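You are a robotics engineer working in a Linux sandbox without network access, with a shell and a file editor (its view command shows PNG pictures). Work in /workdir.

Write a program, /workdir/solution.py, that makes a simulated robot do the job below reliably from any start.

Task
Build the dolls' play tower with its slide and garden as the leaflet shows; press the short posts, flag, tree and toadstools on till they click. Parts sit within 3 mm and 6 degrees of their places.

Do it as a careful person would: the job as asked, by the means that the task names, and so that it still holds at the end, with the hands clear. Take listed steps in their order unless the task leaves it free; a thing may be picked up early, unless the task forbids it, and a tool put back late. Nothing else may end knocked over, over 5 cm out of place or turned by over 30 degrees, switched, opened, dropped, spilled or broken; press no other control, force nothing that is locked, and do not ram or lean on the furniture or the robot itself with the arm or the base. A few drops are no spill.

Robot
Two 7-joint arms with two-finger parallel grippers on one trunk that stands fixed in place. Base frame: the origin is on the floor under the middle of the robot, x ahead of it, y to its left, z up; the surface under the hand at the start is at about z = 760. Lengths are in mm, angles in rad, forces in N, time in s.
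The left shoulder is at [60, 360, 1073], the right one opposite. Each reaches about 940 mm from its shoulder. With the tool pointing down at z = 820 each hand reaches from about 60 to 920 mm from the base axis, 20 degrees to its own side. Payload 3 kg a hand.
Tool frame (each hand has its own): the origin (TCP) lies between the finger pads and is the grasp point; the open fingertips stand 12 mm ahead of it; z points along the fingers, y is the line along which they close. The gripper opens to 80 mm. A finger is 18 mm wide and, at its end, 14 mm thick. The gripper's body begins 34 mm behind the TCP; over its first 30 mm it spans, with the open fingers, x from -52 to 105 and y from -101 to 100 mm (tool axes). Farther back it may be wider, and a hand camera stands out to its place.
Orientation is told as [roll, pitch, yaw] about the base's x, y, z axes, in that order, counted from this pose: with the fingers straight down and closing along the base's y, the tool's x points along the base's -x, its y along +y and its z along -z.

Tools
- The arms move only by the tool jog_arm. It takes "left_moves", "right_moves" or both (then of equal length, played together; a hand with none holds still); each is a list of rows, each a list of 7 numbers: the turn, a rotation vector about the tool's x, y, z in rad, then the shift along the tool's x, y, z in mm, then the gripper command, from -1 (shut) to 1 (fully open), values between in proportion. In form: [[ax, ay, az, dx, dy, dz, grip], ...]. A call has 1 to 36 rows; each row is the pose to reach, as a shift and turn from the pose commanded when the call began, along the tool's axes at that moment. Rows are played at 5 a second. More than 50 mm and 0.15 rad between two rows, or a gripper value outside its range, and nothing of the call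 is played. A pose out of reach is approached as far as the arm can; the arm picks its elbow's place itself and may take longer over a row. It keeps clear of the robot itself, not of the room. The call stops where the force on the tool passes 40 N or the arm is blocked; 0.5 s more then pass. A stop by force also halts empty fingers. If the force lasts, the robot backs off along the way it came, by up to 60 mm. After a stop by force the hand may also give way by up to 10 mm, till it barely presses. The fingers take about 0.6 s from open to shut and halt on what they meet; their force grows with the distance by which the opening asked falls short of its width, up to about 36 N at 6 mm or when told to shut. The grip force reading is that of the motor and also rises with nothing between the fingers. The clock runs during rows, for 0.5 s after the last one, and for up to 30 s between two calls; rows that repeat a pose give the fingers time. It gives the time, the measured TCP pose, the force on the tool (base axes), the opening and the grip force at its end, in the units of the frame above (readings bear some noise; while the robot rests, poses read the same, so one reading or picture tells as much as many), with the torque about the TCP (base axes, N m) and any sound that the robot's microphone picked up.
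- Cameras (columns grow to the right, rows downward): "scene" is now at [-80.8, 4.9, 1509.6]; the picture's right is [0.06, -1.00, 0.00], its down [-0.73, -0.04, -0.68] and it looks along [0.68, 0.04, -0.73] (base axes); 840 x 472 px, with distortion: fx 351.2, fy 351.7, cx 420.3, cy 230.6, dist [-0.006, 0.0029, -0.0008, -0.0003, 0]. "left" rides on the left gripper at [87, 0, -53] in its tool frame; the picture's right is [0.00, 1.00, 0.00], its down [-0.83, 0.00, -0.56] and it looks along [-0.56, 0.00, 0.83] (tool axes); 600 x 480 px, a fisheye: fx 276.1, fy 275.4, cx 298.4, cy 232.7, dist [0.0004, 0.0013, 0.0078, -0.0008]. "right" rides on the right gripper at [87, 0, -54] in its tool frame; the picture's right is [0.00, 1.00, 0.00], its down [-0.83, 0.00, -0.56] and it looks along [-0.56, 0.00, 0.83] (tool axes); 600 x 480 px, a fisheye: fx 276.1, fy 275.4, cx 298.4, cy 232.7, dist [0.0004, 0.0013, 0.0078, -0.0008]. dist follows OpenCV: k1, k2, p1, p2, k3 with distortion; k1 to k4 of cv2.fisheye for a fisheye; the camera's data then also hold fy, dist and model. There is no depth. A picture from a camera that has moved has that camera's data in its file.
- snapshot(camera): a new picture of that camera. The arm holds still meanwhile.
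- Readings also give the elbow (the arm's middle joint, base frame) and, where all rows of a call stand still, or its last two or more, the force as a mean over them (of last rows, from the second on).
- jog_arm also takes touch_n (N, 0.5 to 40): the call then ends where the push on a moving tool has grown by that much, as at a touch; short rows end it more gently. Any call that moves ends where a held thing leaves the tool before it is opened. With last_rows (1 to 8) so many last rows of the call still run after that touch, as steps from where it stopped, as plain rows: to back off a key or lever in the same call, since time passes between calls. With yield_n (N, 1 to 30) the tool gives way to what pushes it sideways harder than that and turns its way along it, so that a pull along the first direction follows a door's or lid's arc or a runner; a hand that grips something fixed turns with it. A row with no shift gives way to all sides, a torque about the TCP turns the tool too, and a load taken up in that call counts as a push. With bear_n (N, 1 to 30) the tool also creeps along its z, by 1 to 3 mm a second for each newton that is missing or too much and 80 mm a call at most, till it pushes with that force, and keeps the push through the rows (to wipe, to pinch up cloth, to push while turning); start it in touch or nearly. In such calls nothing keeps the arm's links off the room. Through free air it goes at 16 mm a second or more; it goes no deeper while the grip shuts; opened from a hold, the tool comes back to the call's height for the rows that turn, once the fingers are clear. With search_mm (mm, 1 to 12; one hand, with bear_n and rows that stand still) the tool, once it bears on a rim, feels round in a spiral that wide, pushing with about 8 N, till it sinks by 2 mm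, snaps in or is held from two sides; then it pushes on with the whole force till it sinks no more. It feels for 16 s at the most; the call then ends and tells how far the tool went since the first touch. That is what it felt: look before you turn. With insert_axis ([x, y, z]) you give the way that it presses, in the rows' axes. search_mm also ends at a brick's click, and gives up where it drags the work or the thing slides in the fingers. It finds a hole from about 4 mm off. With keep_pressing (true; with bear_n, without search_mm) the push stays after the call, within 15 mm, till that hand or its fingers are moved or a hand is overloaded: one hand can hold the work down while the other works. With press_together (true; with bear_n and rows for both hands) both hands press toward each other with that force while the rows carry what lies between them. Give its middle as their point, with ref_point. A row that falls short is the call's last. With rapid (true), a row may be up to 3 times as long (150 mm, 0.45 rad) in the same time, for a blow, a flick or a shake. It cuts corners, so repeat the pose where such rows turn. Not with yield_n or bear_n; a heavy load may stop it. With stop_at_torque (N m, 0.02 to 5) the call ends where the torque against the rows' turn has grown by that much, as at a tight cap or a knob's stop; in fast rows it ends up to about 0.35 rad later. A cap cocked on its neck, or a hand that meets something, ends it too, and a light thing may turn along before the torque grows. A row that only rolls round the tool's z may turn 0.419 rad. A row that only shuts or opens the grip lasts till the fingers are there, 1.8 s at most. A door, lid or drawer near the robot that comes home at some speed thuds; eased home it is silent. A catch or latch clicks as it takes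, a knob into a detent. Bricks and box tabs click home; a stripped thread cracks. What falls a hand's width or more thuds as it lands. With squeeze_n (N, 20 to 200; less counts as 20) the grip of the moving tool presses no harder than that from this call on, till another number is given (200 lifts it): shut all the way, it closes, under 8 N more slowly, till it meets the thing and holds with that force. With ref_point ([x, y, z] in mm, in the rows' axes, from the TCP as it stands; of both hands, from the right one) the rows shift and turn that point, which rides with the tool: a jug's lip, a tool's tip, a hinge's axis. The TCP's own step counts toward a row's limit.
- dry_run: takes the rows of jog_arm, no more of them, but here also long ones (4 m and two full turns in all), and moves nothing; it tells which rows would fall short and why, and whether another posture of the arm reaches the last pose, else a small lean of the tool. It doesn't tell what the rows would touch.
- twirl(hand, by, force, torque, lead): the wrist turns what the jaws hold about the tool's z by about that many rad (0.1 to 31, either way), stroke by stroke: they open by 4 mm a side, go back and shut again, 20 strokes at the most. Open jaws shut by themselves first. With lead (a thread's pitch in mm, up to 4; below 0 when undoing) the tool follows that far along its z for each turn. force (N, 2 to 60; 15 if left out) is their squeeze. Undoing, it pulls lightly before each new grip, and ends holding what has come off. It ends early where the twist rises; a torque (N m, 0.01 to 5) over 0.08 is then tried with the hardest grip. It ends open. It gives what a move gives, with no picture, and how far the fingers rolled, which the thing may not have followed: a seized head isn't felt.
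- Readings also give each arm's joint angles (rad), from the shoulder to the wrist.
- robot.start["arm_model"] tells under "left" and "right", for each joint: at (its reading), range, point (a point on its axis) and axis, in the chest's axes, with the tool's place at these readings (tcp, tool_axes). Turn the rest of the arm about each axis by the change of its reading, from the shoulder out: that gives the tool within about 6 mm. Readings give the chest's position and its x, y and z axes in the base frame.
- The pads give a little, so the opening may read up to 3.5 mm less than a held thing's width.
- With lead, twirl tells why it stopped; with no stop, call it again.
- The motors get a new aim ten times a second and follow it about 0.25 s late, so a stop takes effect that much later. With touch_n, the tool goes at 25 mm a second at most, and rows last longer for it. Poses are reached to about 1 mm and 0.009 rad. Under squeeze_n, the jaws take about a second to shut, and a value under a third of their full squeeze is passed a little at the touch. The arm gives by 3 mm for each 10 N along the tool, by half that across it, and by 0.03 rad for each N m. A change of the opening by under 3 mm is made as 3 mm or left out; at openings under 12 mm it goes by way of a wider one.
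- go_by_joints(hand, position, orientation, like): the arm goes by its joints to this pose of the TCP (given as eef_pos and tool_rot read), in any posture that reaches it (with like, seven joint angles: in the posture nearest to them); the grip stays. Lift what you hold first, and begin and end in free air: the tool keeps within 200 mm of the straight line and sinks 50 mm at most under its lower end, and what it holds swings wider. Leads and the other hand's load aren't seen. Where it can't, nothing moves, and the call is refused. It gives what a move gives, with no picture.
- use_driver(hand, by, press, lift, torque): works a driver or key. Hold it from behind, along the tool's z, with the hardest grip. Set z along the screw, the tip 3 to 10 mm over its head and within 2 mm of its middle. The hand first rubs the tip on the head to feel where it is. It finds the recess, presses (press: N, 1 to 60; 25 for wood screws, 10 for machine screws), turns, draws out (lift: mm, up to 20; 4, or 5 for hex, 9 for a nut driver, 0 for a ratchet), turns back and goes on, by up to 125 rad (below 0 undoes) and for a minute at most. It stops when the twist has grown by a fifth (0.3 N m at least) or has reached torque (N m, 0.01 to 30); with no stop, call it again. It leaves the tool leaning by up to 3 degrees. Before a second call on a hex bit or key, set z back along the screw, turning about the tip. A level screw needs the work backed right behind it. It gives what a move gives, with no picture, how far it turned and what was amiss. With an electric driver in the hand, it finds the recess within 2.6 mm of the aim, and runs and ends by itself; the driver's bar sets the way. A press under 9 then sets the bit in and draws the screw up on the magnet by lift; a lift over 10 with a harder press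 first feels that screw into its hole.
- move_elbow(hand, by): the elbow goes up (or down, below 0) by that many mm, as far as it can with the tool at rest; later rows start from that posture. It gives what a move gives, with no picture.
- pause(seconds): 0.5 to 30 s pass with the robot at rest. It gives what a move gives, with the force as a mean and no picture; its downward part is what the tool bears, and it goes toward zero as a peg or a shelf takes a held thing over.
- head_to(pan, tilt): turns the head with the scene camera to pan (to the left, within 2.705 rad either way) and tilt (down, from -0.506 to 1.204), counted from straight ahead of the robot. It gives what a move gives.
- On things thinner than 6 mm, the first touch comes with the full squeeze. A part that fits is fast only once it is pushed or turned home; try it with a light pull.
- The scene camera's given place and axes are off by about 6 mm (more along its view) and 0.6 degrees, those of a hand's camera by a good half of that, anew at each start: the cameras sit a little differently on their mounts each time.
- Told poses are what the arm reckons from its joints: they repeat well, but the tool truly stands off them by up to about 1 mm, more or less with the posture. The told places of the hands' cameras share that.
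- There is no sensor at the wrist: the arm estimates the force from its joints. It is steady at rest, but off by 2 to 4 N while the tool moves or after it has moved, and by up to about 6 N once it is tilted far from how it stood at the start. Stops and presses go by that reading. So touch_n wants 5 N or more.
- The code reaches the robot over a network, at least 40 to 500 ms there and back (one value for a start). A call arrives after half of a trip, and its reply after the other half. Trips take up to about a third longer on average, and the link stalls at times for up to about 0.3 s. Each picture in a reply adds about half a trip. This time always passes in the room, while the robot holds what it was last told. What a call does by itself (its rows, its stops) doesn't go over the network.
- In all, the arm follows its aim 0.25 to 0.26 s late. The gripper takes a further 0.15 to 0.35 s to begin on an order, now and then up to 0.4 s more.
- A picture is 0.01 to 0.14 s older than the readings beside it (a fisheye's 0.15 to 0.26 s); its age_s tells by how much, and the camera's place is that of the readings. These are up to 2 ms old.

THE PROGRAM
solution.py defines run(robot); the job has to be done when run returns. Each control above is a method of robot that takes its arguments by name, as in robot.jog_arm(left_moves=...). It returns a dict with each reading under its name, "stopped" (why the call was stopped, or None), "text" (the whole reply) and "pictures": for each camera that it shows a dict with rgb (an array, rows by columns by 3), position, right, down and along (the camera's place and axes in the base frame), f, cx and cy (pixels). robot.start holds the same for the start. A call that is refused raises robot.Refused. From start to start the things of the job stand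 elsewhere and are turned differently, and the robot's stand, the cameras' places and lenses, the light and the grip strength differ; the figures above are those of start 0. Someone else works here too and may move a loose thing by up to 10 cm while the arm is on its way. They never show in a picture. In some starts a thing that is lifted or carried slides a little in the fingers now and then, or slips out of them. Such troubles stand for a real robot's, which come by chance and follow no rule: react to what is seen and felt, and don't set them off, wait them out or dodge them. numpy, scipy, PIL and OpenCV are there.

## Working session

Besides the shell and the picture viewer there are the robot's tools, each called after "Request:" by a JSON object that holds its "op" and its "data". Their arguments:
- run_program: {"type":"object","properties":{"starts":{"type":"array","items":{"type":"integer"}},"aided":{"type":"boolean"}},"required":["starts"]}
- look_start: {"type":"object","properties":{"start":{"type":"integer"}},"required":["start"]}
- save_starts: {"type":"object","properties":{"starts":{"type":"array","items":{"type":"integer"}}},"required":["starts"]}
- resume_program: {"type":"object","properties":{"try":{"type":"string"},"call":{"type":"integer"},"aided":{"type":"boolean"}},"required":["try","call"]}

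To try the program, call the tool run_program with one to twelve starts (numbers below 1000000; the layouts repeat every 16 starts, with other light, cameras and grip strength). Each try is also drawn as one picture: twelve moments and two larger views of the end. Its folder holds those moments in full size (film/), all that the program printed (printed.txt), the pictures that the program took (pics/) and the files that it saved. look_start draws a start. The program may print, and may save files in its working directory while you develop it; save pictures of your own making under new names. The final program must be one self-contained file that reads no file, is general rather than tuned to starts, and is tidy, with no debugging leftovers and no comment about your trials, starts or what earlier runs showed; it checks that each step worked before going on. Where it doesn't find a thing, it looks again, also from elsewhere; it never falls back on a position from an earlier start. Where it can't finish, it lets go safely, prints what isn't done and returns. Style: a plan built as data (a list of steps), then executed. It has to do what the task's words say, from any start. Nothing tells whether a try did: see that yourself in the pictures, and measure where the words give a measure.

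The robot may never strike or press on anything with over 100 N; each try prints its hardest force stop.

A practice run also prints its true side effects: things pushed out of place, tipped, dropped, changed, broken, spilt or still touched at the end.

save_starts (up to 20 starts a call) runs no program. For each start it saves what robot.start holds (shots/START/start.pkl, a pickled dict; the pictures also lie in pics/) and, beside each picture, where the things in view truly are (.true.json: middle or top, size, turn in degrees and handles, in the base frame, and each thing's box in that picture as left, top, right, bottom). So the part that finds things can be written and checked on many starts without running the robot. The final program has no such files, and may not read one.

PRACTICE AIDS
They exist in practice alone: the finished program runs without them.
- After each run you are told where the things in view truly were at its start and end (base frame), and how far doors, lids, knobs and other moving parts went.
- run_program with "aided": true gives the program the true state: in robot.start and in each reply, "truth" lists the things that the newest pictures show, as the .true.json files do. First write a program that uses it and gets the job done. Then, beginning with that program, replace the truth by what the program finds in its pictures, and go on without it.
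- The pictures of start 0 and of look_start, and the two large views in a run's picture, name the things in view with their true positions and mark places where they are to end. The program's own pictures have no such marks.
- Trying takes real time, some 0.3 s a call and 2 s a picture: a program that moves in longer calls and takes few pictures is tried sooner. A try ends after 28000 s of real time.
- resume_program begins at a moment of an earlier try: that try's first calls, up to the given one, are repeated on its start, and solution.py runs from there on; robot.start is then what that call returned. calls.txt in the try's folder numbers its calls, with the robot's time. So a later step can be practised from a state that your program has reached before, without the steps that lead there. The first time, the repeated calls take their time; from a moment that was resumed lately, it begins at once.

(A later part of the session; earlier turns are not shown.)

View /workdir/pics/all0.png

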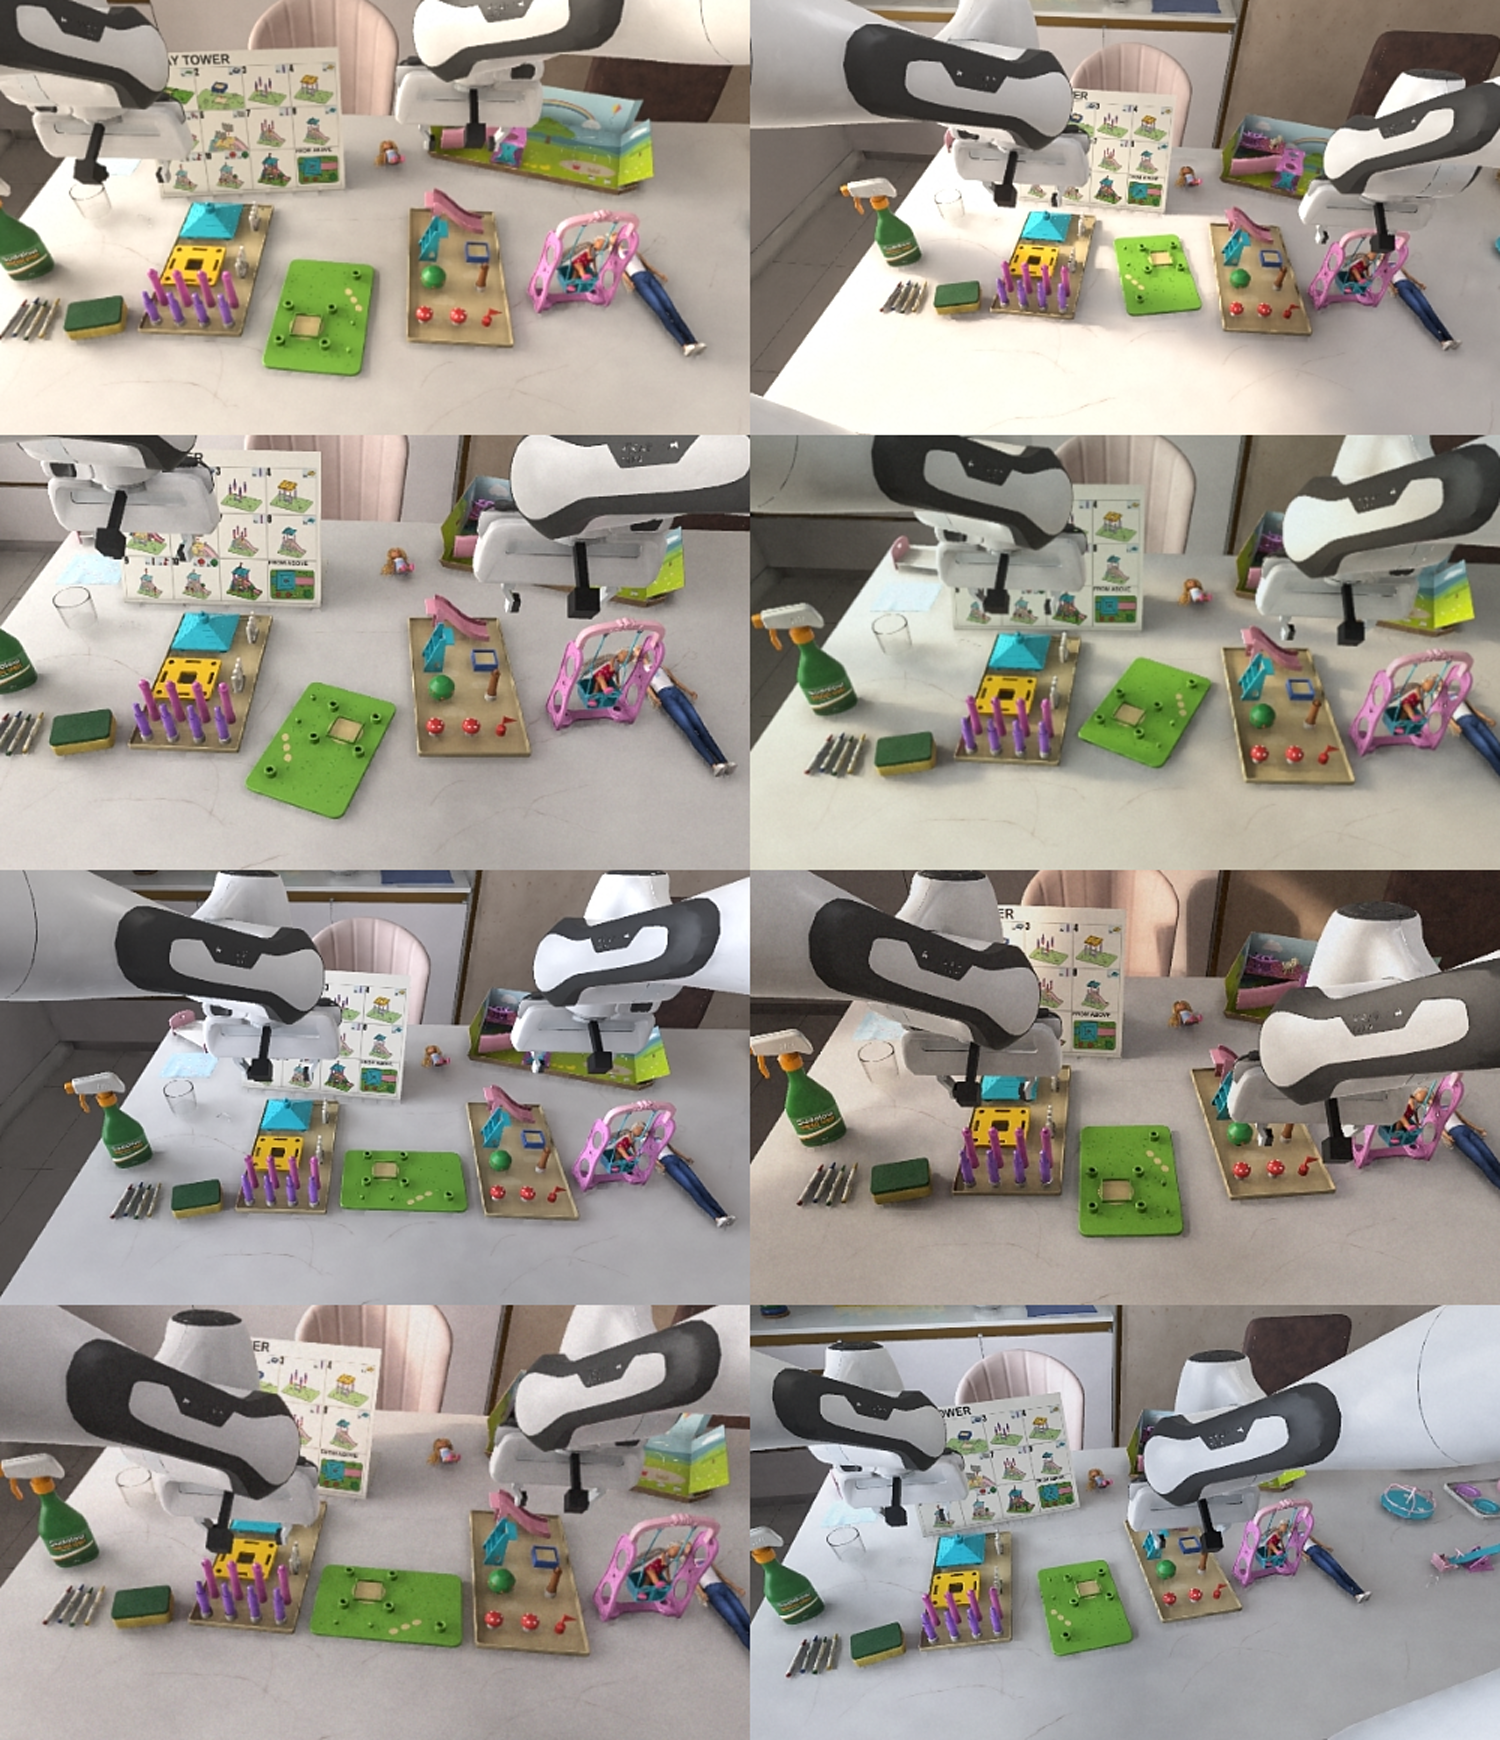

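View /workdir/pics/all1.png

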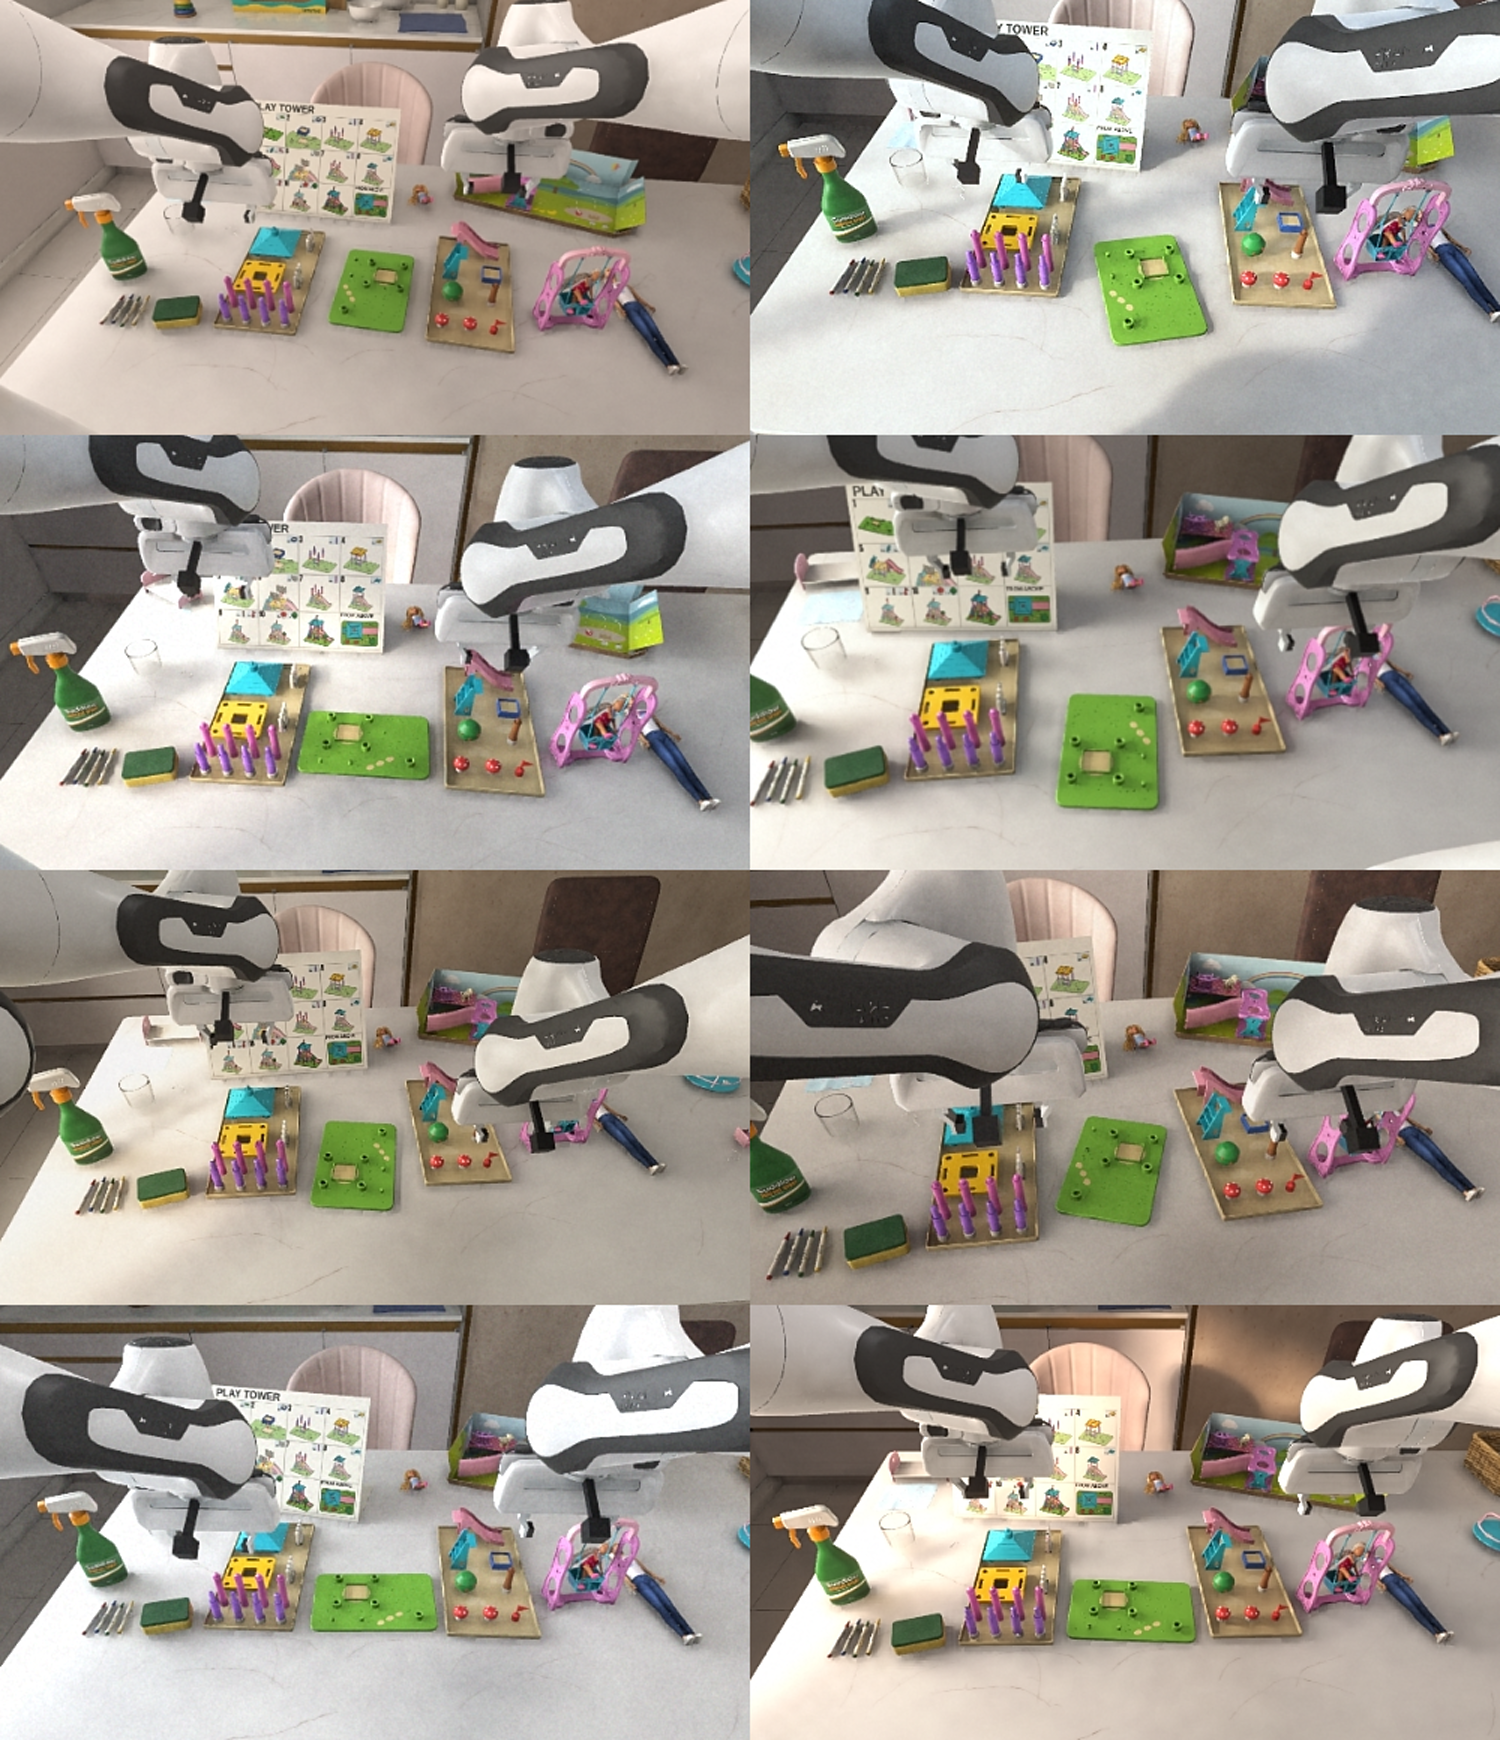

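```bash
cd /workdir; python3 -c "
import json,glob,pickle
for s in range(16):
    seen={}
    for c in ['scene','left','right']:
        for t in json.load(open(f'shots/{s}/pics/000_{c}.true.json'))['things']:
            seen[t['name']]=t
    d=pickle.load(open(f'shots/{s}/start.pkl','rb'))
    f=lambda n: (seen[n]['centre'][:2],seen[n]['yaw']) if n in seen else None
    print(s,'plate',f('tower lawn plate'),'deck',f('tower deck'),'sand',f('toy sandpit'),'slide',f('slide chute'), seen['tower lawn plate']['foot_top_z'])
    print('      ',d['left_eef_pos'],d['right_eef_pos'],d['head pan, tilt'],[round(d['pictures'][c]['f']) for c in ('scene','left','right')],d['pictures']['scene']['position'], d['chest position'])
"
```

```text
0 plate ([542.0, 108.0], -3.0) deck ([638.0, 368.0], -90.0) sand ([704.0, -189.0], -91.0) slide ([796.0, -147.0], -91.0) [760.0, 780.0]
       [552.8, 373.3, 1053.1] [625.8, -111.5, 1074.5] [0.058, 0.826] [351, 276, 276] [ -80.8    4.9 1509.6] [0.0, -0.1, 1073.0]
1 plate ([692.0, -23.0], -167.0) deck ([685.0, 268.0], -91.0) sand ([757.0, -304.0], -88.0) slide ([846.0, -257.0], -88.0) [760.0, 780.0]
       [502.8, 199.5, 1092.8] [571.5, -356.9, 999.7] [0.101, 0.815] [295, 276, 276] [ -80.5    8.6 1510.5] [-0.0, 0.1, 1072.8]
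2 plate ([557.0, 105.0], 161.0) deck ([688.0, 368.0], -90.0) sand ([772.0, -177.0], -87.0) slide ([859.0, -128.0], -87.0) [760.0, 780.0]
       [602.4, 328.6, 1092.2] [510.9, -188.4, 1094.9] [0.059, 0.819] [397, 276, 276] [ -80.4    5.  1510.1] [-0.0, 0.0, 1073.0]
3 plate ([706.0, -9.0], -24.0) deck ([709.0, 265.0], -90.0) sand ([766.0, -303.0], -88.0) slide ([854.0, -255.0], -88.0) [760.0, 780.0]
       [610.1, 190.5, 1051.2] [601.8, -247.8, 1029.8] [0.07, 0.792] [375, 276, 276] [ -79.1    5.9 1512.2] [0.1, 0.1, 1072.9]
4 plate ([630.0, -60.0], -90.0) deck ([688.0, 218.0], -90.0) sand ([758.0, -362.0], -91.0) slide ([849.0, -319.0], -91.0) [760.0, 780.0]
       [558.6, 157.4, 1081.2] [604.4, -312.4, 1073.9] [0.026, 0.775] [321, 276, 276] [ -78.1    2.3 1513.8] [0.1, 0.0, 1073.0]
5 plate ([630.0, -26.0], 2.0) deck ([740.0, 213.0], -89.0) sand ([819.0, -310.0], -84.0) slide ([903.0, -256.0], -84.0) [760.0, 780.0]
       [552.8, 168.8, 1013.7] [465.0, -239.2, 1016.1] [0.01, 0.785] [394, 276, 276] [-7.850e+01  9.000e-01  1.513e+03] [0.1, 0.1, 1073.1]
6 plate ([613.0, 36.0], -91.0) deck ([687.0, 311.0], -91.0) sand ([755.0, -252.0], -90.0) slide ([845.0, -208.0], -90.0) [760.0, 780.0]
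       [498.8, 229.1, 1006.5] [630.5, -198.7, 998.1] [0.106, 0.798] [380, 276, 276] [ -79.6    9.  1511.9] [-0.0, 0.0, 1073.0]
7 plate ([614.0, -60.0], -175.0) deck ([688.0, 218.0], -90.0) sand ([765.0, -348.0], -87.0) slide ([852.0, -298.0], -87.0) [760.0, 780.0]
       [630.7, 226.3, 1019.8] [481.3, -231.1, 1036.6] [-0.157, 0.799] [307, 276, 276] [ -80.3  -13.2 1511.7] [0.1, 0.0, 1073.0]
8 plate ([697.0, 87.0], 177.0) deck ([686.0, 361.0], -90.0) sand ([767.0, -191.0], -94.0) slide ([859.0, -153.0], -94.0) [760.0, 780.0]
       [555.1, 344.8, 1050.5] [632.5, -130.0, 1092.0] [0.129, 0.771] [302, 276, 276] [ -78.5   11.1 1514.1] [-0.1, 0.0, 1073.0]
9 plate ([619.0, -10.0], -167.0) deck ([736.0, 273.0], -90.0) sand ([811.0, -303.0], -89.0) slide ([900.0, -258.0], -89.0) [760.0, 780.0]
       [624.9, 248.3, 998.7] [497.4, -194.1, 1077.4] [0.07, 0.82] [355, 276, 276] [ -80.5    5.9 1509.9] [0.1, 0.1, 1073.0]
10 plate ([599.0, 48.0], -91.0) deck ([638.0, 318.0], -90.0) sand ([713.0, -256.0], -93.0) slide ([805.0, -216.0], -93.0) [760.0, 780.0]
       [623.9, 295.9, 1092.7] [544.3, -159.5, 1040.4] [0.059, 0.796] [327, 276, 276] [ -79.2    5.  1512. ] [-0.0, 0.1, 1073.0]
11 plate ([525.0, -73.0], -8.0) deck ([638.0, 218.0], -90.0) sand ([711.0, -347.0], -93.0) slide ([803.0, -307.0], -93.0) [760.0, 780.0]
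       [660.0, 125.0, 1052.2] [469.9, -359.9, 1032.4] [-0.099, 0.834] [357, 276, 276] [ -81.5   -8.3 1508.7] [0.2, 0.1, 1073.0]
12 plate ([658.0, -42.0], -9.0) deck ([734.0, 209.0], -91.0) sand ([803.0, -324.0], -91.0) slide ([893.0, -281.0], -91.0) [760.0, 780.0]
       [678.8, 160.9, 1072.8] [471.1, -280.3, 1005.1] [-0.066, 0.787] [318, 276, 276] [ -78.8   -5.6 1512.8] [-0.0, -0.1, 1072.9]
13 plate ([635.0, -103.0], 162.0) deck ([638.0, 168.0], -90.0) sand ([715.0, -401.0], -88.0) slide ([803.0, -353.0], -88.0) [760.0, 780.0]
       [406.0, 61.2, 1100.4] [410.2, -332.8, 1040.6] [-0.122, 0.792] [364, 276, 276] [ -79.5  -10.4 1512.3] [-0.2, 0.0, 1073.0]
14 plate ([672.0, 35.0], -88.0) deck ([738.0, 318.0], -90.0) sand ([805.0, -252.0], -90.0) slide ([895.0, -207.0], -90.0) [760.0, 780.0]
       [493.6, 263.8, 1053.3] [495.2, -235.0, 1091.2] [0.056, 0.757] [327, 276, 276] [ -77.3    4.8 1515.3] [-0.1, 0.1, 1073.0]
15 plate ([623.0, -64.0], -93.0) deck ([688.0, 218.0], -90.0) sand ([770.0, -355.0], -89.0) slide ([859.0, -310.0], -89.0) [760.0, 780.0]
       [615.9, 174.9, 1061.3] [580.8, -385.2, 1051.7] [-0.017, 0.784] [323, 276, 276] [-7.850e+01 -1.500e+00  1.513e+03] [-0.2, 0.1, 1073.1]
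```

```bash
mkdir -p /workdir/dev; cd /workdir; cat > dev/lib.py <<'EOF'
import numpy as np, cv2, pickle, math
from scipy.spatial.transform import Rotation as Rot
R0=np.diag([-1.,1,-1])
def rpy2R(r): return Rot.from_euler('xyz',r).as_matrix()@R0
def R2rpy(R): return Rot.from_matrix(R@R0).as_euler('xyz')
def Rz(a): return Rot.from_euler('z',a).as_matrix()
def Ry(a): return Rot.from_euler('y',a).as_matrix()
def Rx(a): return Rot.from_euler('x',a).as_matrix()
def ori(yaw=0,pitch=0,roll=0):
    return Rz(np.radians(yaw))@Ry(np.radians(pitch))@Rx(np.radians(roll))@R0
class Bot:
    def __init__(s,robot):
        s.r=robot; s.last=robot.start; s.n=0
        s.grip={h:(1. if robot.start[h+'_width']>70 else -1.) for h in('left','right')}
    def pose(s,h):
        return np.array(s.last[h+'_eef_pos'],float), rpy2R(s.last[h+'_tool_rot'])
    def rows(s,h,p,R,grip=None,step=40,astep=0.13):
        p0,Ra=s.pose(h)
        d=Ra.T@(np.array(p,float)-p0); rv=Rot.from_matrix(Ra.T@R).as_rotvec()
        n=max(1,int(math.ceil(max(np.linalg.norm(d)/step,np.linalg.norm(rv)/astep))))
        g=s.grip[h] if grip is None else grip
        return [list(map(float,list(rv*k/n)+list(d*k/n)+[g])) for k in range(1,n+1)]
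    def move(s,h,p,R=None,grip=None,step=40,astep=0.13,hold=1,**kw):
        if R is None: R=s.pose(h)[1]
        if grip is not None: s.grip[h]=grip
        while True:
            rows=s.rows(h,p,R,None,step,astep)
            done=len(rows)+hold<=36
            rows=(rows+[rows[-1]]*hold)[:36]
            s.last=s.r.jog_arm(**{h+'_moves':rows},**kw)
            if s.last['stopped']: print('STOP',s.last['stopped'])
            if done or s.last['stopped']: return s.last
    def snap(s,cam,name=None):
        r=s.r.snapshot(camera=cam)
        pic=r['pictures'][cam]
        if name:
            d=dict(pic); d['truth']=r.get('truth'); d['state']={k:v for k,v in s.last.items() if k not in('pictures','text','truth')}
            pickle.dump(d,open(name+'.pkl','wb'))
        return pic
EOF
cat > solution.py <<'EOF'
import sys,os
sys.path.insert(0,'/workdir/dev')
from lib import *
def run(robot):
    print(os.getcwd())
    b=Bot(robot)
    print(robot.start.keys())
    r=b.move('left',[700,330,1050],ori(0,-30))
    print(r['text']); print(r.keys(), r['pictures'].keys())
    b.snap('left','a')
    r=b.move('left',[800,330,1000],ori(0,-35))
    print(r['text'])
    b.snap('left','b')
    r=b.move('left',[850,330,1000],ori(0,-35))
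    print(r['text'])
    r=robot.snapshot(camera='left'); print(r['text'], r.keys()); print(r.get('truth'))
    b.snap('left','c')
    b.snap('scene','d')
EOF
```

```text
(no output)
```

Request:
{"op": "run_program", "data": {"starts": [0], "aided": true}}

```text
start 0: the program ran to its end; ended at 7 s after 8 calls; force stops 0; side effects: none; picture: runs/003_start0/film.png
truly, at the start (base frame, mm): tower lawn plate middle [542.0, 108.0, 770.0], turned -3.0 degrees; toy sandpit middle [704.0, -189.0, 773.0], turned -91.0 degrees; tall post middle [550.0, 404.0, 808.0], turned -90.0 degrees; tall post middle [550.0, 360.0, 808.0], turned -90.0 degrees; tall post middle [550.0, 316.0, 808.0], turned -90.0 degrees; tall post middle [550.0, 272.0, 808.0], turned -90.0 degrees; tower deck middle [638.0, 368.0, 776.0], turned -90.0 degrees; slide chute middle [796.0, -147.0, 804.0], turned -91.0 degrees; toy ladder middle [707.0, -99.0, 804.0], turned 89.0 degrees; toy railing middle [638.0, 274.0, 787.0], turned 0.0 degrees; toy railing middle [776.0, 274.0, 787.0], turned 0.0 degrees; tower roof middle [776.0, 366.0, 794.0], turned -90.0 degrees; short post middle [505.0, 404.0, 804.0], turned -90.0 degrees; short post middle [505.0, 360.0, 804.0], turned -90.0 degrees; short post middle [505.0, 316.0, 804.0], turned -90.0 degrees; short post middle [505.0, 272.0, 804.0], turned -90.0 degrees
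truly, at the end (base frame, mm): tower lawn plate middle [542.0, 108.0, 770.0], turned -3.0 degrees; toy sandpit middle [704.0, -189.0, 773.0], turned -91.0 degrees; tall post middle [550.0, 404.0, 808.0], turned -90.0 degrees; tall post middle [550.0, 360.0, 808.0], turned -90.0 degrees; tall post middle [550.0, 316.0, 808.0], turned -90.0 degrees; tall post middle [550.0, 272.0, 808.0], turned -90.0 degrees; tower deck middle [638.0, 368.0, 776.0], turned -90.0 degrees; slide chute middle [796.0, -147.0, 804.0], turned -91.0 degrees; toy ladder middle [707.0, -99.0, 804.0], turned 89.0 degrees; toy railing middle [638.0, 274.0, 787.0], turned 0.0 degrees; toy railing middle [776.0, 274.0, 787.0], turned 0.0 degrees; tower roof middle [776.0, 366.0, 794.0], turned -90.0 degrees; short post middle [505.0, 404.0, 804.0], turned -90.0 degrees; short post middle [505.0, 360.0, 804.0], turned -90.0 degrees; short post middle [505.0, 316.0, 804.0], turned -90.0 degrees; short post middle [505.0, 272.0, 804.0], turned -90.0 degrees
w a turn about the tool's z of: [4.363, -2.618]
chest position: [0.0, -0.1, 1073.0]
chest axes: [[1.0, -0.0001, 0.0], [0.0001, 1.0, 0.0], [0.0, 0.0, 1.0]]
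head pan, tilt: [0.058, 0.826]
taken dict_keys(['stopped', 'text', 'taken', 'truth', 'pictures'])
[{'name': 'tower lawn plate', 'centre': [542.0, 108.0, 770.0], 'size': [260.0, 170.0, 20.0], 'yaw': -3.0, 'tilt': 0, 'foot_top_z': [760.0, 780.0]}, {'name': 'toy sandpit', 'centre': [704.0, -189.0, 773.0], 'size': [44.0, 44.0, 18.0], 'yaw': -91.0, 'tilt': 0, 'foot_top_z': [764.0, 782.0]}, {'name': 'tall post', 'centre': [550.0, 404.0, 808.0], 'size': [17.0, 17.0, 89.0], 'yaw': -90.0, 'tilt': 0, 'foot_top_z': [764.0, 853.0]}, {'name': 'tall post', 'centre': [550.0, 360.0, 808.0], 'size': [17.0, 17.0, 89.0], 'yaw': -90.0, 'tilt': 0, 'foot_top_z': [764.0, 853.0]}, {'name': 'tall post', 'centre': [550.0, 316.0, 808.0], 'size': [17.0, 17.0, 89.0], 'yaw': -90.0, 'tilt': 0, 'foot_top_z': [764.0, 853.0]}, {'name': 'tall post', 'centre': [550.0, 272.0, 808.0], 'size': [17.0, 17.0, 89.0], 'yaw': -90.0, 'tilt': 0, 'foot_top_z': [764.0, 853.0]}, {'name': 'tower deck', 'centre': [638.0, 368.0, 776.0], 'size': [104.0, 104.0, 9.0], 'yaw': -90.0, 'tilt': 0, 'foot_top_z': [772.0, 780.0]}, {'name': 'slide chute', 'centre': [796.0, -147.0, 804.0], 'size': [127.0, 50.0, 79.0], 'yaw': -91.0, 'tilt': 0, 'foot_top_z': [764.0, 843.0]}, {'name': 'toy ladder', 'centre': [707.0, -99.0, 804.0], 'size': [51.0, 48.0, 79.0], 'yaw': 89.0, 'tilt': 0, 'foot_top_z': [764.0, 843.0]}, {'name': 'toy railing', 'centre': [638.0, 274.0, 787.0], 'size': [56.0, 6.0, 42.0], 'yaw': 0.0, 'tilt': 0, 'foot_top_z': [765.0, 808.0]}, {'name': 'toy railing', 'centre': [776.0, 274.0, 787.0], 'size': [56.0, 6.0, 42.0], 'yaw': 0.0, 'tilt': 0, 'foot_top_z': [765.0, 808.0]}, {'name': 'tower roof', 'centre': [776.0, 366.0, 794.0], 'size': [112.0, 112.0, 60.0], 'yaw': -90.0, 'tilt': 0, 'foot_top_z': [764.0, 824.0]}, {'name': 'short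 post', 'centre': [505.0, 404.0, 804.0], 'size': [16.0, 16.0, 79.0], 'yaw': -90.0, 'tilt': 0, 'foot_top_z': [765.0, 844.0]}, {'name': 'short post', 'centre': [505.0, 360.0, 804.0], 'size': [16.0, 16.0, 79.0], 'yaw': -90.0, 'tilt': 0, 'foot_top_z': [765.0, 844.0]}, {'name': 'short post', 'centre': [505.0, 316.0, 804.0], 'size': [16.0, 16.0, 79.0], 'yaw': -90.0, 'tilt': 0, 'foot_top_z': [765.0, 844.0]}, {'name': 'short post', 'centre': [505.0, 272.0, 804.0], 'size': [16.0, 16.0, 79.0], 'yaw': -90.0, 'tilt': 0, 'foot_top_z': [765.0, 844.0]}]
```

```bash
cd /workdir; ls -R runs/003_start0; cut -c1-400 runs/003_start0/printed.txt | head -90; cat runs/003_start0/calls.txt
```

```text
runs/003_start0:
a.pkl
b.pkl
c.pkl
calls.txt
d.pkl
film
film.png
pics
printed.txt
solution.py

runs/003_start0/film:
00_0s.png
01_0s.png
02_6s.png
03_6s.png
04_6s.png
05_6s.png
06_7s.png
07_7s.png
08_7s.png
09_7s.png
10_7s.png
11_7s.png

runs/003_start0/pics:
000_left.json
000_left.png
000_right.json
000_right.png
000_scene.json
000_scene.png
002_left.json
002_left.png
004_left.json
004_left.png
007_left.json
007_left.png
008_left.json
008_left.png
009_scene.json
009_scene.png
/workdir/runs/003_start0
dict_keys(['stopped', 'text', 'clock', 'left_eef_pos', 'left_tool_rot', 'left_ft_force', 'left_wrist_torque', 'left_width', 'left_grip_force', 'left_joint angles', 'left_elbow', 'right_eef_pos', 'right_tool_rot', 'right_ft_force', 'right_wrist_torque', 'right_width', 'right_grip_force', 'right_joint angles', 'right_elbow', 'chest position', 'chest axes', 'head pan, tilt', 'truth', 'pictures', 'arm
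clock: 1.9
left_eef_pos: [699.6, 329.6, 1050.6]
left_tool_rot: [0.002, -0.522, 0.0]
left_ft_force: [-0.8, -0.1, 1.0]
left_wrist_torque: [-0.06, 0.0, -0.05]
left_width: 80.0
left_grip_force: 0.0
left_joint angles: [0.024, 0.115, 0.021, 2.176, -0.082, 0.33, 0.117]
left_elbow: [178.0, 355.2, 1378.1]
right_eef_pos: [625.8, -111.8, 1074.5]
right_tool_rot: [0.0, -0.002, -0.002]
right_ft_force: [-1.2, 0.5, -1.5]
right_wrist_torque: [-0.17, -0.03, 0.09]
right_width: 80.0
right_grip_force: 0.1
right_joint angles: [0.316, 0.208, 0.106, 1.789, -0.024, 1.143, 0.431]
right_elbow: [196.1, -305.8, 1365.0]
left joints allow a turn about the tool's z of: [3.84, -2.094]
chest position: [0.0, -0.1, 1073.0]
chest axes: [[1.0, -0.0001, 0.0], [0.0001, 1.0, 0.0], [0.0, 0.0, 1.0]]
head pan, tilt: [0.058, 0.826]
dict_keys(['stopped', 'text', 'clock', 'left_eef_pos', 'left_tool_rot', 'left_ft_force', 'left_wrist_torque', 'left_width', 'left_grip_force', 'left_joint angles', 'left_elbow', 'right_eef_pos', 'right_tool_rot', 'right_ft_force', 'right_wrist_torque', 'right_width', 'right_grip_force', 'right_joint angles', 'right_elbow', "left joints allow a turn about the tool's z of", 'chest position', 'chest 
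clock: 3.9
left_eef_pos: [800.6, 330.6, 999.3]
left_tool_rot: [0.002, -0.61, 0.002]
left_ft_force: [-1.0, 0.5, 1.7]
left_wrist_torque: [0.16, -0.2, -0.07]
left_width: 80.0
left_grip_force: 0.1
left_joint angles: [0.031, 0.457, 0.002, 1.866, -0.105, 0.209, 0.131]
left_elbow: [272.8, 352.8, 1320.1]
right_eef_pos: [625.8, -111.5, 1074.4]
right_tool_rot: [0.0, -0.002, -0.002]
right_ft_force: [-1.8, -0.5, -0.9]
right_wrist_torque: [-0.02, -0.12, 0.02]
right_width: 80.0
right_grip_force: 0.1
right_joint angles: [0.316, 0.209, 0.106, 1.789, -0.024, 1.143, 0.431]
right_elbow: [196.1, -305.8, 1365.0]
left joints allow a turn about the tool's z of: [4.363, -2.618]
chest position: [0.1, -0.1, 1073.0]
chest axes: [[1.0, -0.0001, 0.0], [0.0001, 1.0, 0.0], [0.0, 0.0, 1.0]]
head pan, tilt: [0.058, 0.826]
clock: 5.7
left_eef_pos: [849.6, 330.0, 1000.8]
left_tool_rot: [0.002, -0.613, 0.0]
left_ft_force: [-0.7, 0.2, 0.7]
left_wrist_torque: [-0.05, -0.11, 0.03]
left_width: 80.0
left_grip_force: 0.1
left_joint angles: [0.024, 0.592, 0.012, 1.635, -0.093, 0.304, 0.113]
left_elbow: [305.0, 353.1, 1289.1]
right_eef_pos: [625.8, -111.7, 1074.5]
right_tool_rot: [0.0, -0.002, -0.002]
right_ft_force: [-1.7, -0.9, -0.2]
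right_wrist_torque: [-0.06, -0.14, 0.07]
right_width: 80.0
right_grip_force: 0.0
right_joint angles: [0.316, 0.209, 0.106, 1.789, -0.024, 1.143, 0.431]
right_elbow: [196.1, -305.8, 1365.0]
left joints allow a turn about the tool's z of: [4.363, -2.618]
chest position: [0.0, -0.1, 1073.0]
chest axes: [[1.0, -0.0001, 0.0], [0.0001, 1.0, 0.0], [0.0, 0.0, 1.0]]
head pan, tilt: [0.058, 0.826]
taken dict_keys(['stopped', 'text', 'taken', 'truth', 'pictures'])
[{'name': 'tower lawn plate', 'centre': [542.0, 108.0, 770.0], 'size': [260.0, 170.0, 20.0], 'yaw': -3.0, 'tilt': 0, 'foot_top_z': [760.0, 780.0]}, {'name': 'toy sandpit', 'centre': [704.0, -189.0, 773.0], 'size': [44.0, 44.0, 18.0], 'yaw': -91.0, 'tilt': 0, 'foot_top_z': [764.0, 782.0]}, {'name': 'tall post', 'centre': [550.0, 404.0, 808.0], 'size': [17.0, 17.0, 89.0], 'yaw': -90.0, 'tilt': 0, 'f
1 1.9 s jog_arm
2 2.2 s snapshot
3 3.9 s jog_arm
4 4.2 s snapshot
5 5.7 s jog_arm
6 6.0 s snapshot
7 6.4 s snapshot
8 6.8 s snapshot
```

View /workdir/runs/003_start0/film.png

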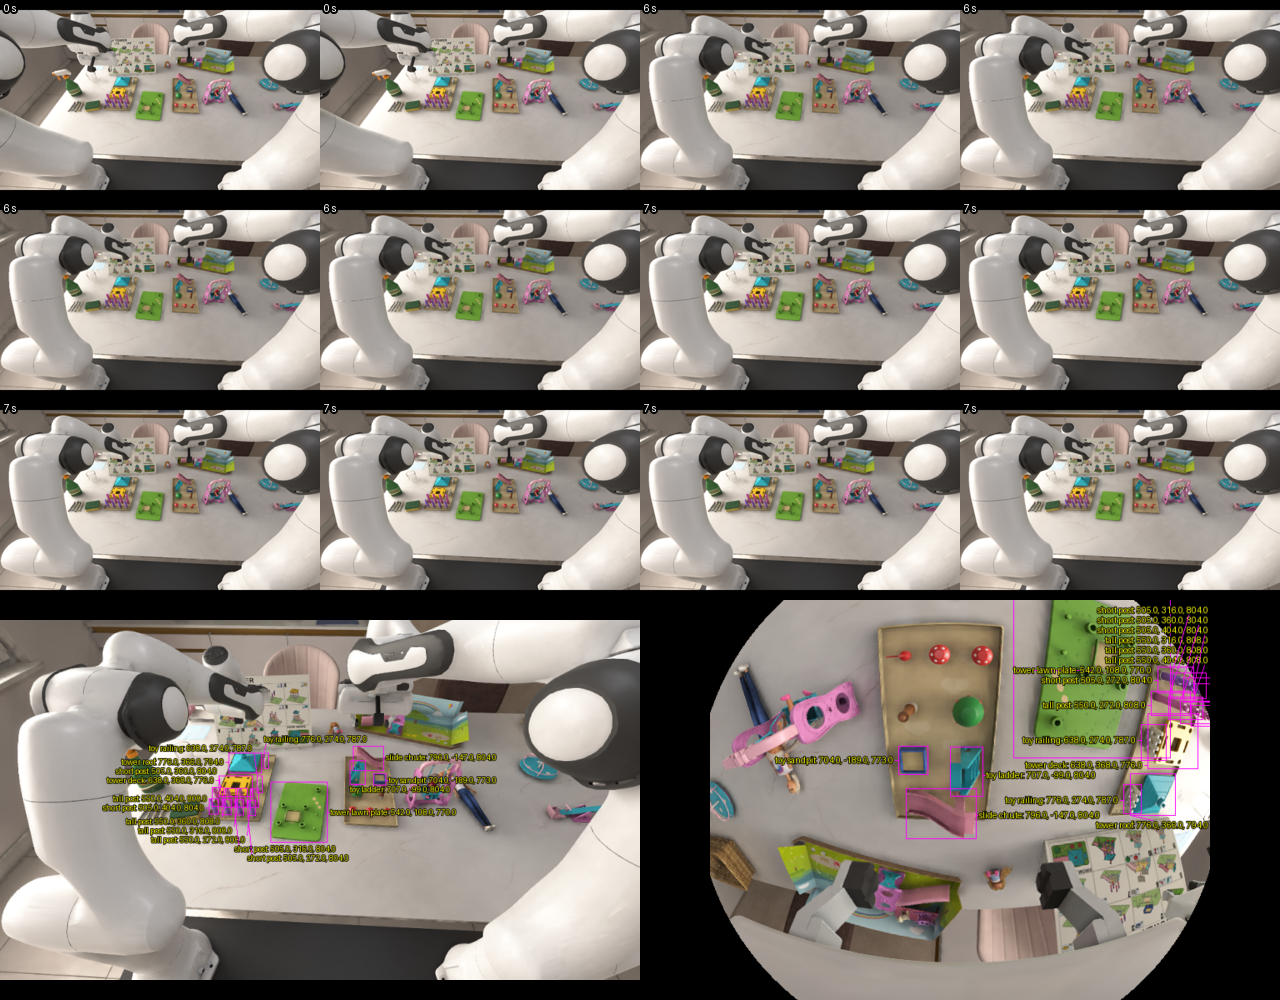

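```bash
cd /workdir; python3 -c "
import cv2
im=cv2.imread('runs/003_start0/pics/008_left.png')
im=cv2.rotate(im,cv2.ROTATE_180)
cv2.imwrite('pics/v.png',cv2.resize(im,None,fx=2.4,fy=2.4,interpolation=cv2.INTER_CUBIC))
"
```

```text
(no output)
```

View /workdir/pics/v.png

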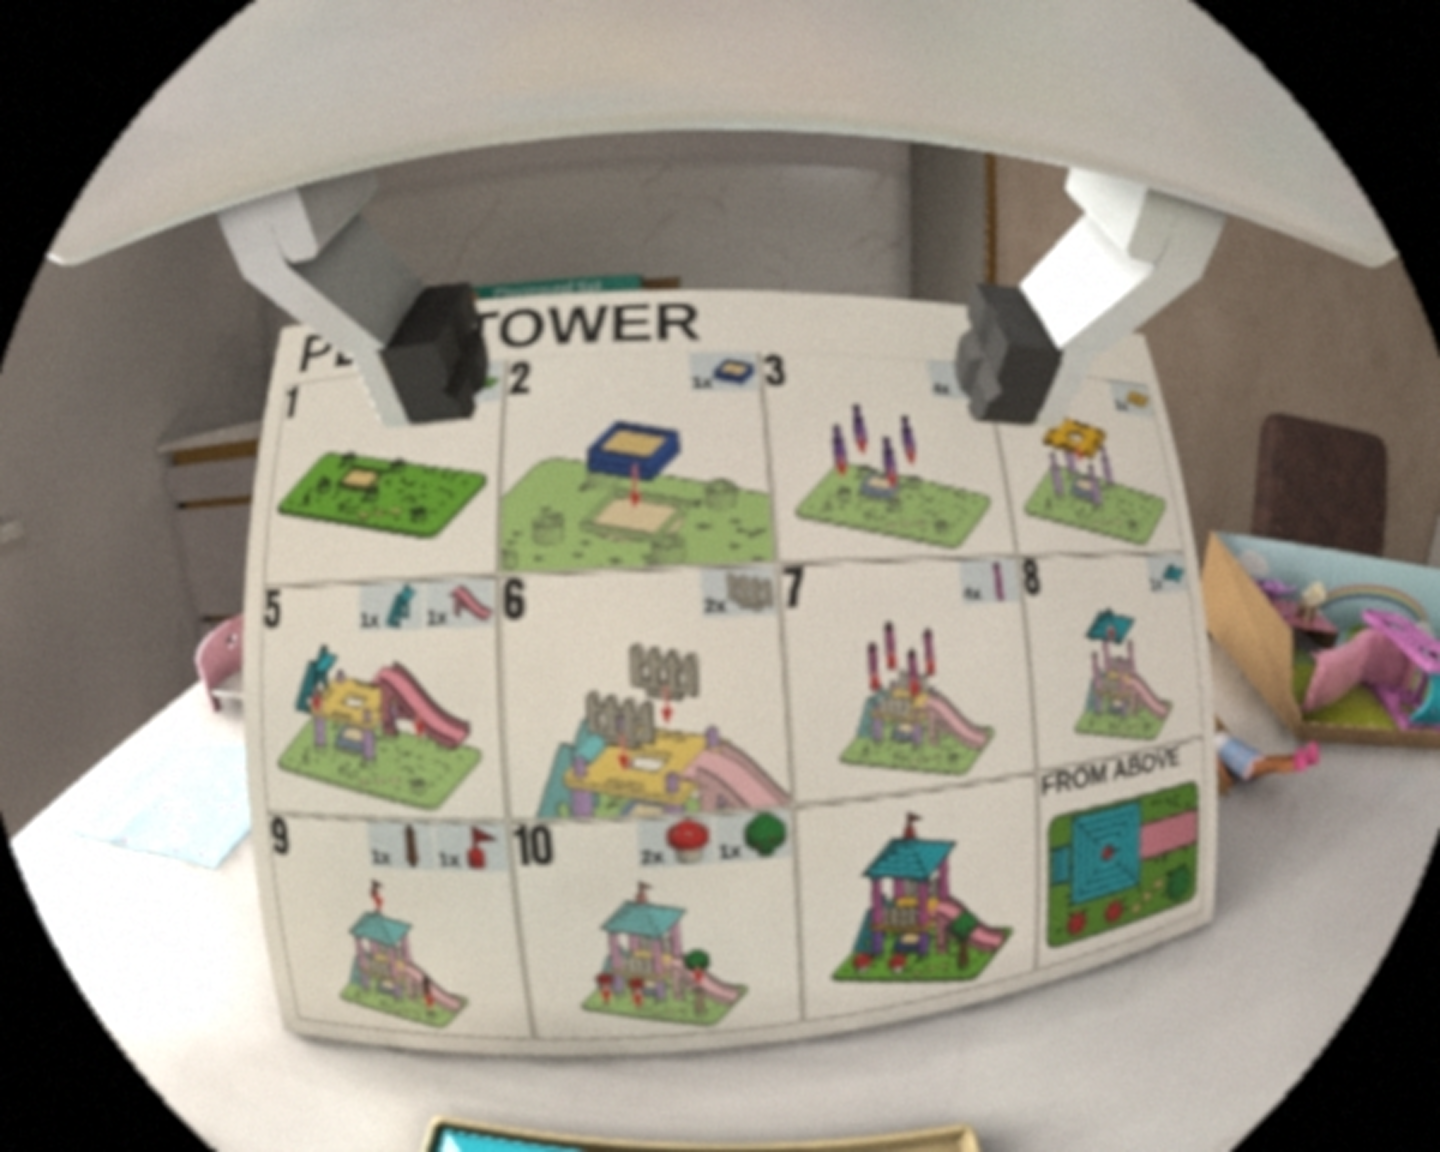

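```bash
cd /workdir; python3 -c "
import cv2,numpy as np
rows=[]
for s in range(16):
    o=[]
    for c in ('left','right'):
        im=cv2.imread(f'shots/{s}/pics/000_{c}.png')
        g=cv2.cvtColor(im,cv2.COLOR_BGR2GRAY).astype(np.float32)
        a=np.hypot(cv2.Sobel(g,cv2.CV_32F,1,0),cv2.Sobel(g,cv2.CV_32F,0,1))[280:400,130:470]
        gb=cv2.GaussianBlur(g,(0,0),2); b=np.hypot(cv2.Sobel(gb,cv2.CV_32F,1,0),cv2.Sobel(gb,cv2.CV_32F,0,1))[280:400,130:470]
        n=(g-cv2.GaussianBlur(g,(0,0),2))[445:470,250:350].std()
        o+= [round(float(np.percentile(a,99.5)/np.percentile(b,99.5)),2),round(float(n),1)]
    print(s,o)
ims=[cv2.imread(f'shots/{s}/pics/000_right.png')[0:400,60:540] for s in range(16)]
g=np.vstack([np.hstack(ims[r*4:r*4+4]) for r in range(4)])
cv2.imwrite('pics/v.png',g)
"
```

```text
0 [1.75, 1.1, 2.28, 0.9]
1 [1.78, 0.8, 2.13, 1.4]
2 [1.73, 0.6, 1.83, 0.8]
3 [1.94, 0.9, 1.94, 0.7]
4 [1.96, 1.9, 1.9, 1.1]
5 [2.18, 0.8, 2.12, 0.8]
6 [2.52, 1.3, 2.31, 1.5]
7 [2.44, 1.6, 2.17, 2.3]
8 [2.36, 1.7, 2.19, 0.8]
9 [1.91, 1.5, 2.62, 2.5]
10 [1.72, 0.7, 2.38, 1.0]
11 [2.12, 2.8, 1.87, 0.9]
12 [1.76, 2.2, 1.9, 1.2]
13 [2.53, 0.8, 2.6, 2.2]
14 [2.44, 1.4, 2.14, 1.7]
15 [2.16, 19.5, 2.17, 2.6]
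```

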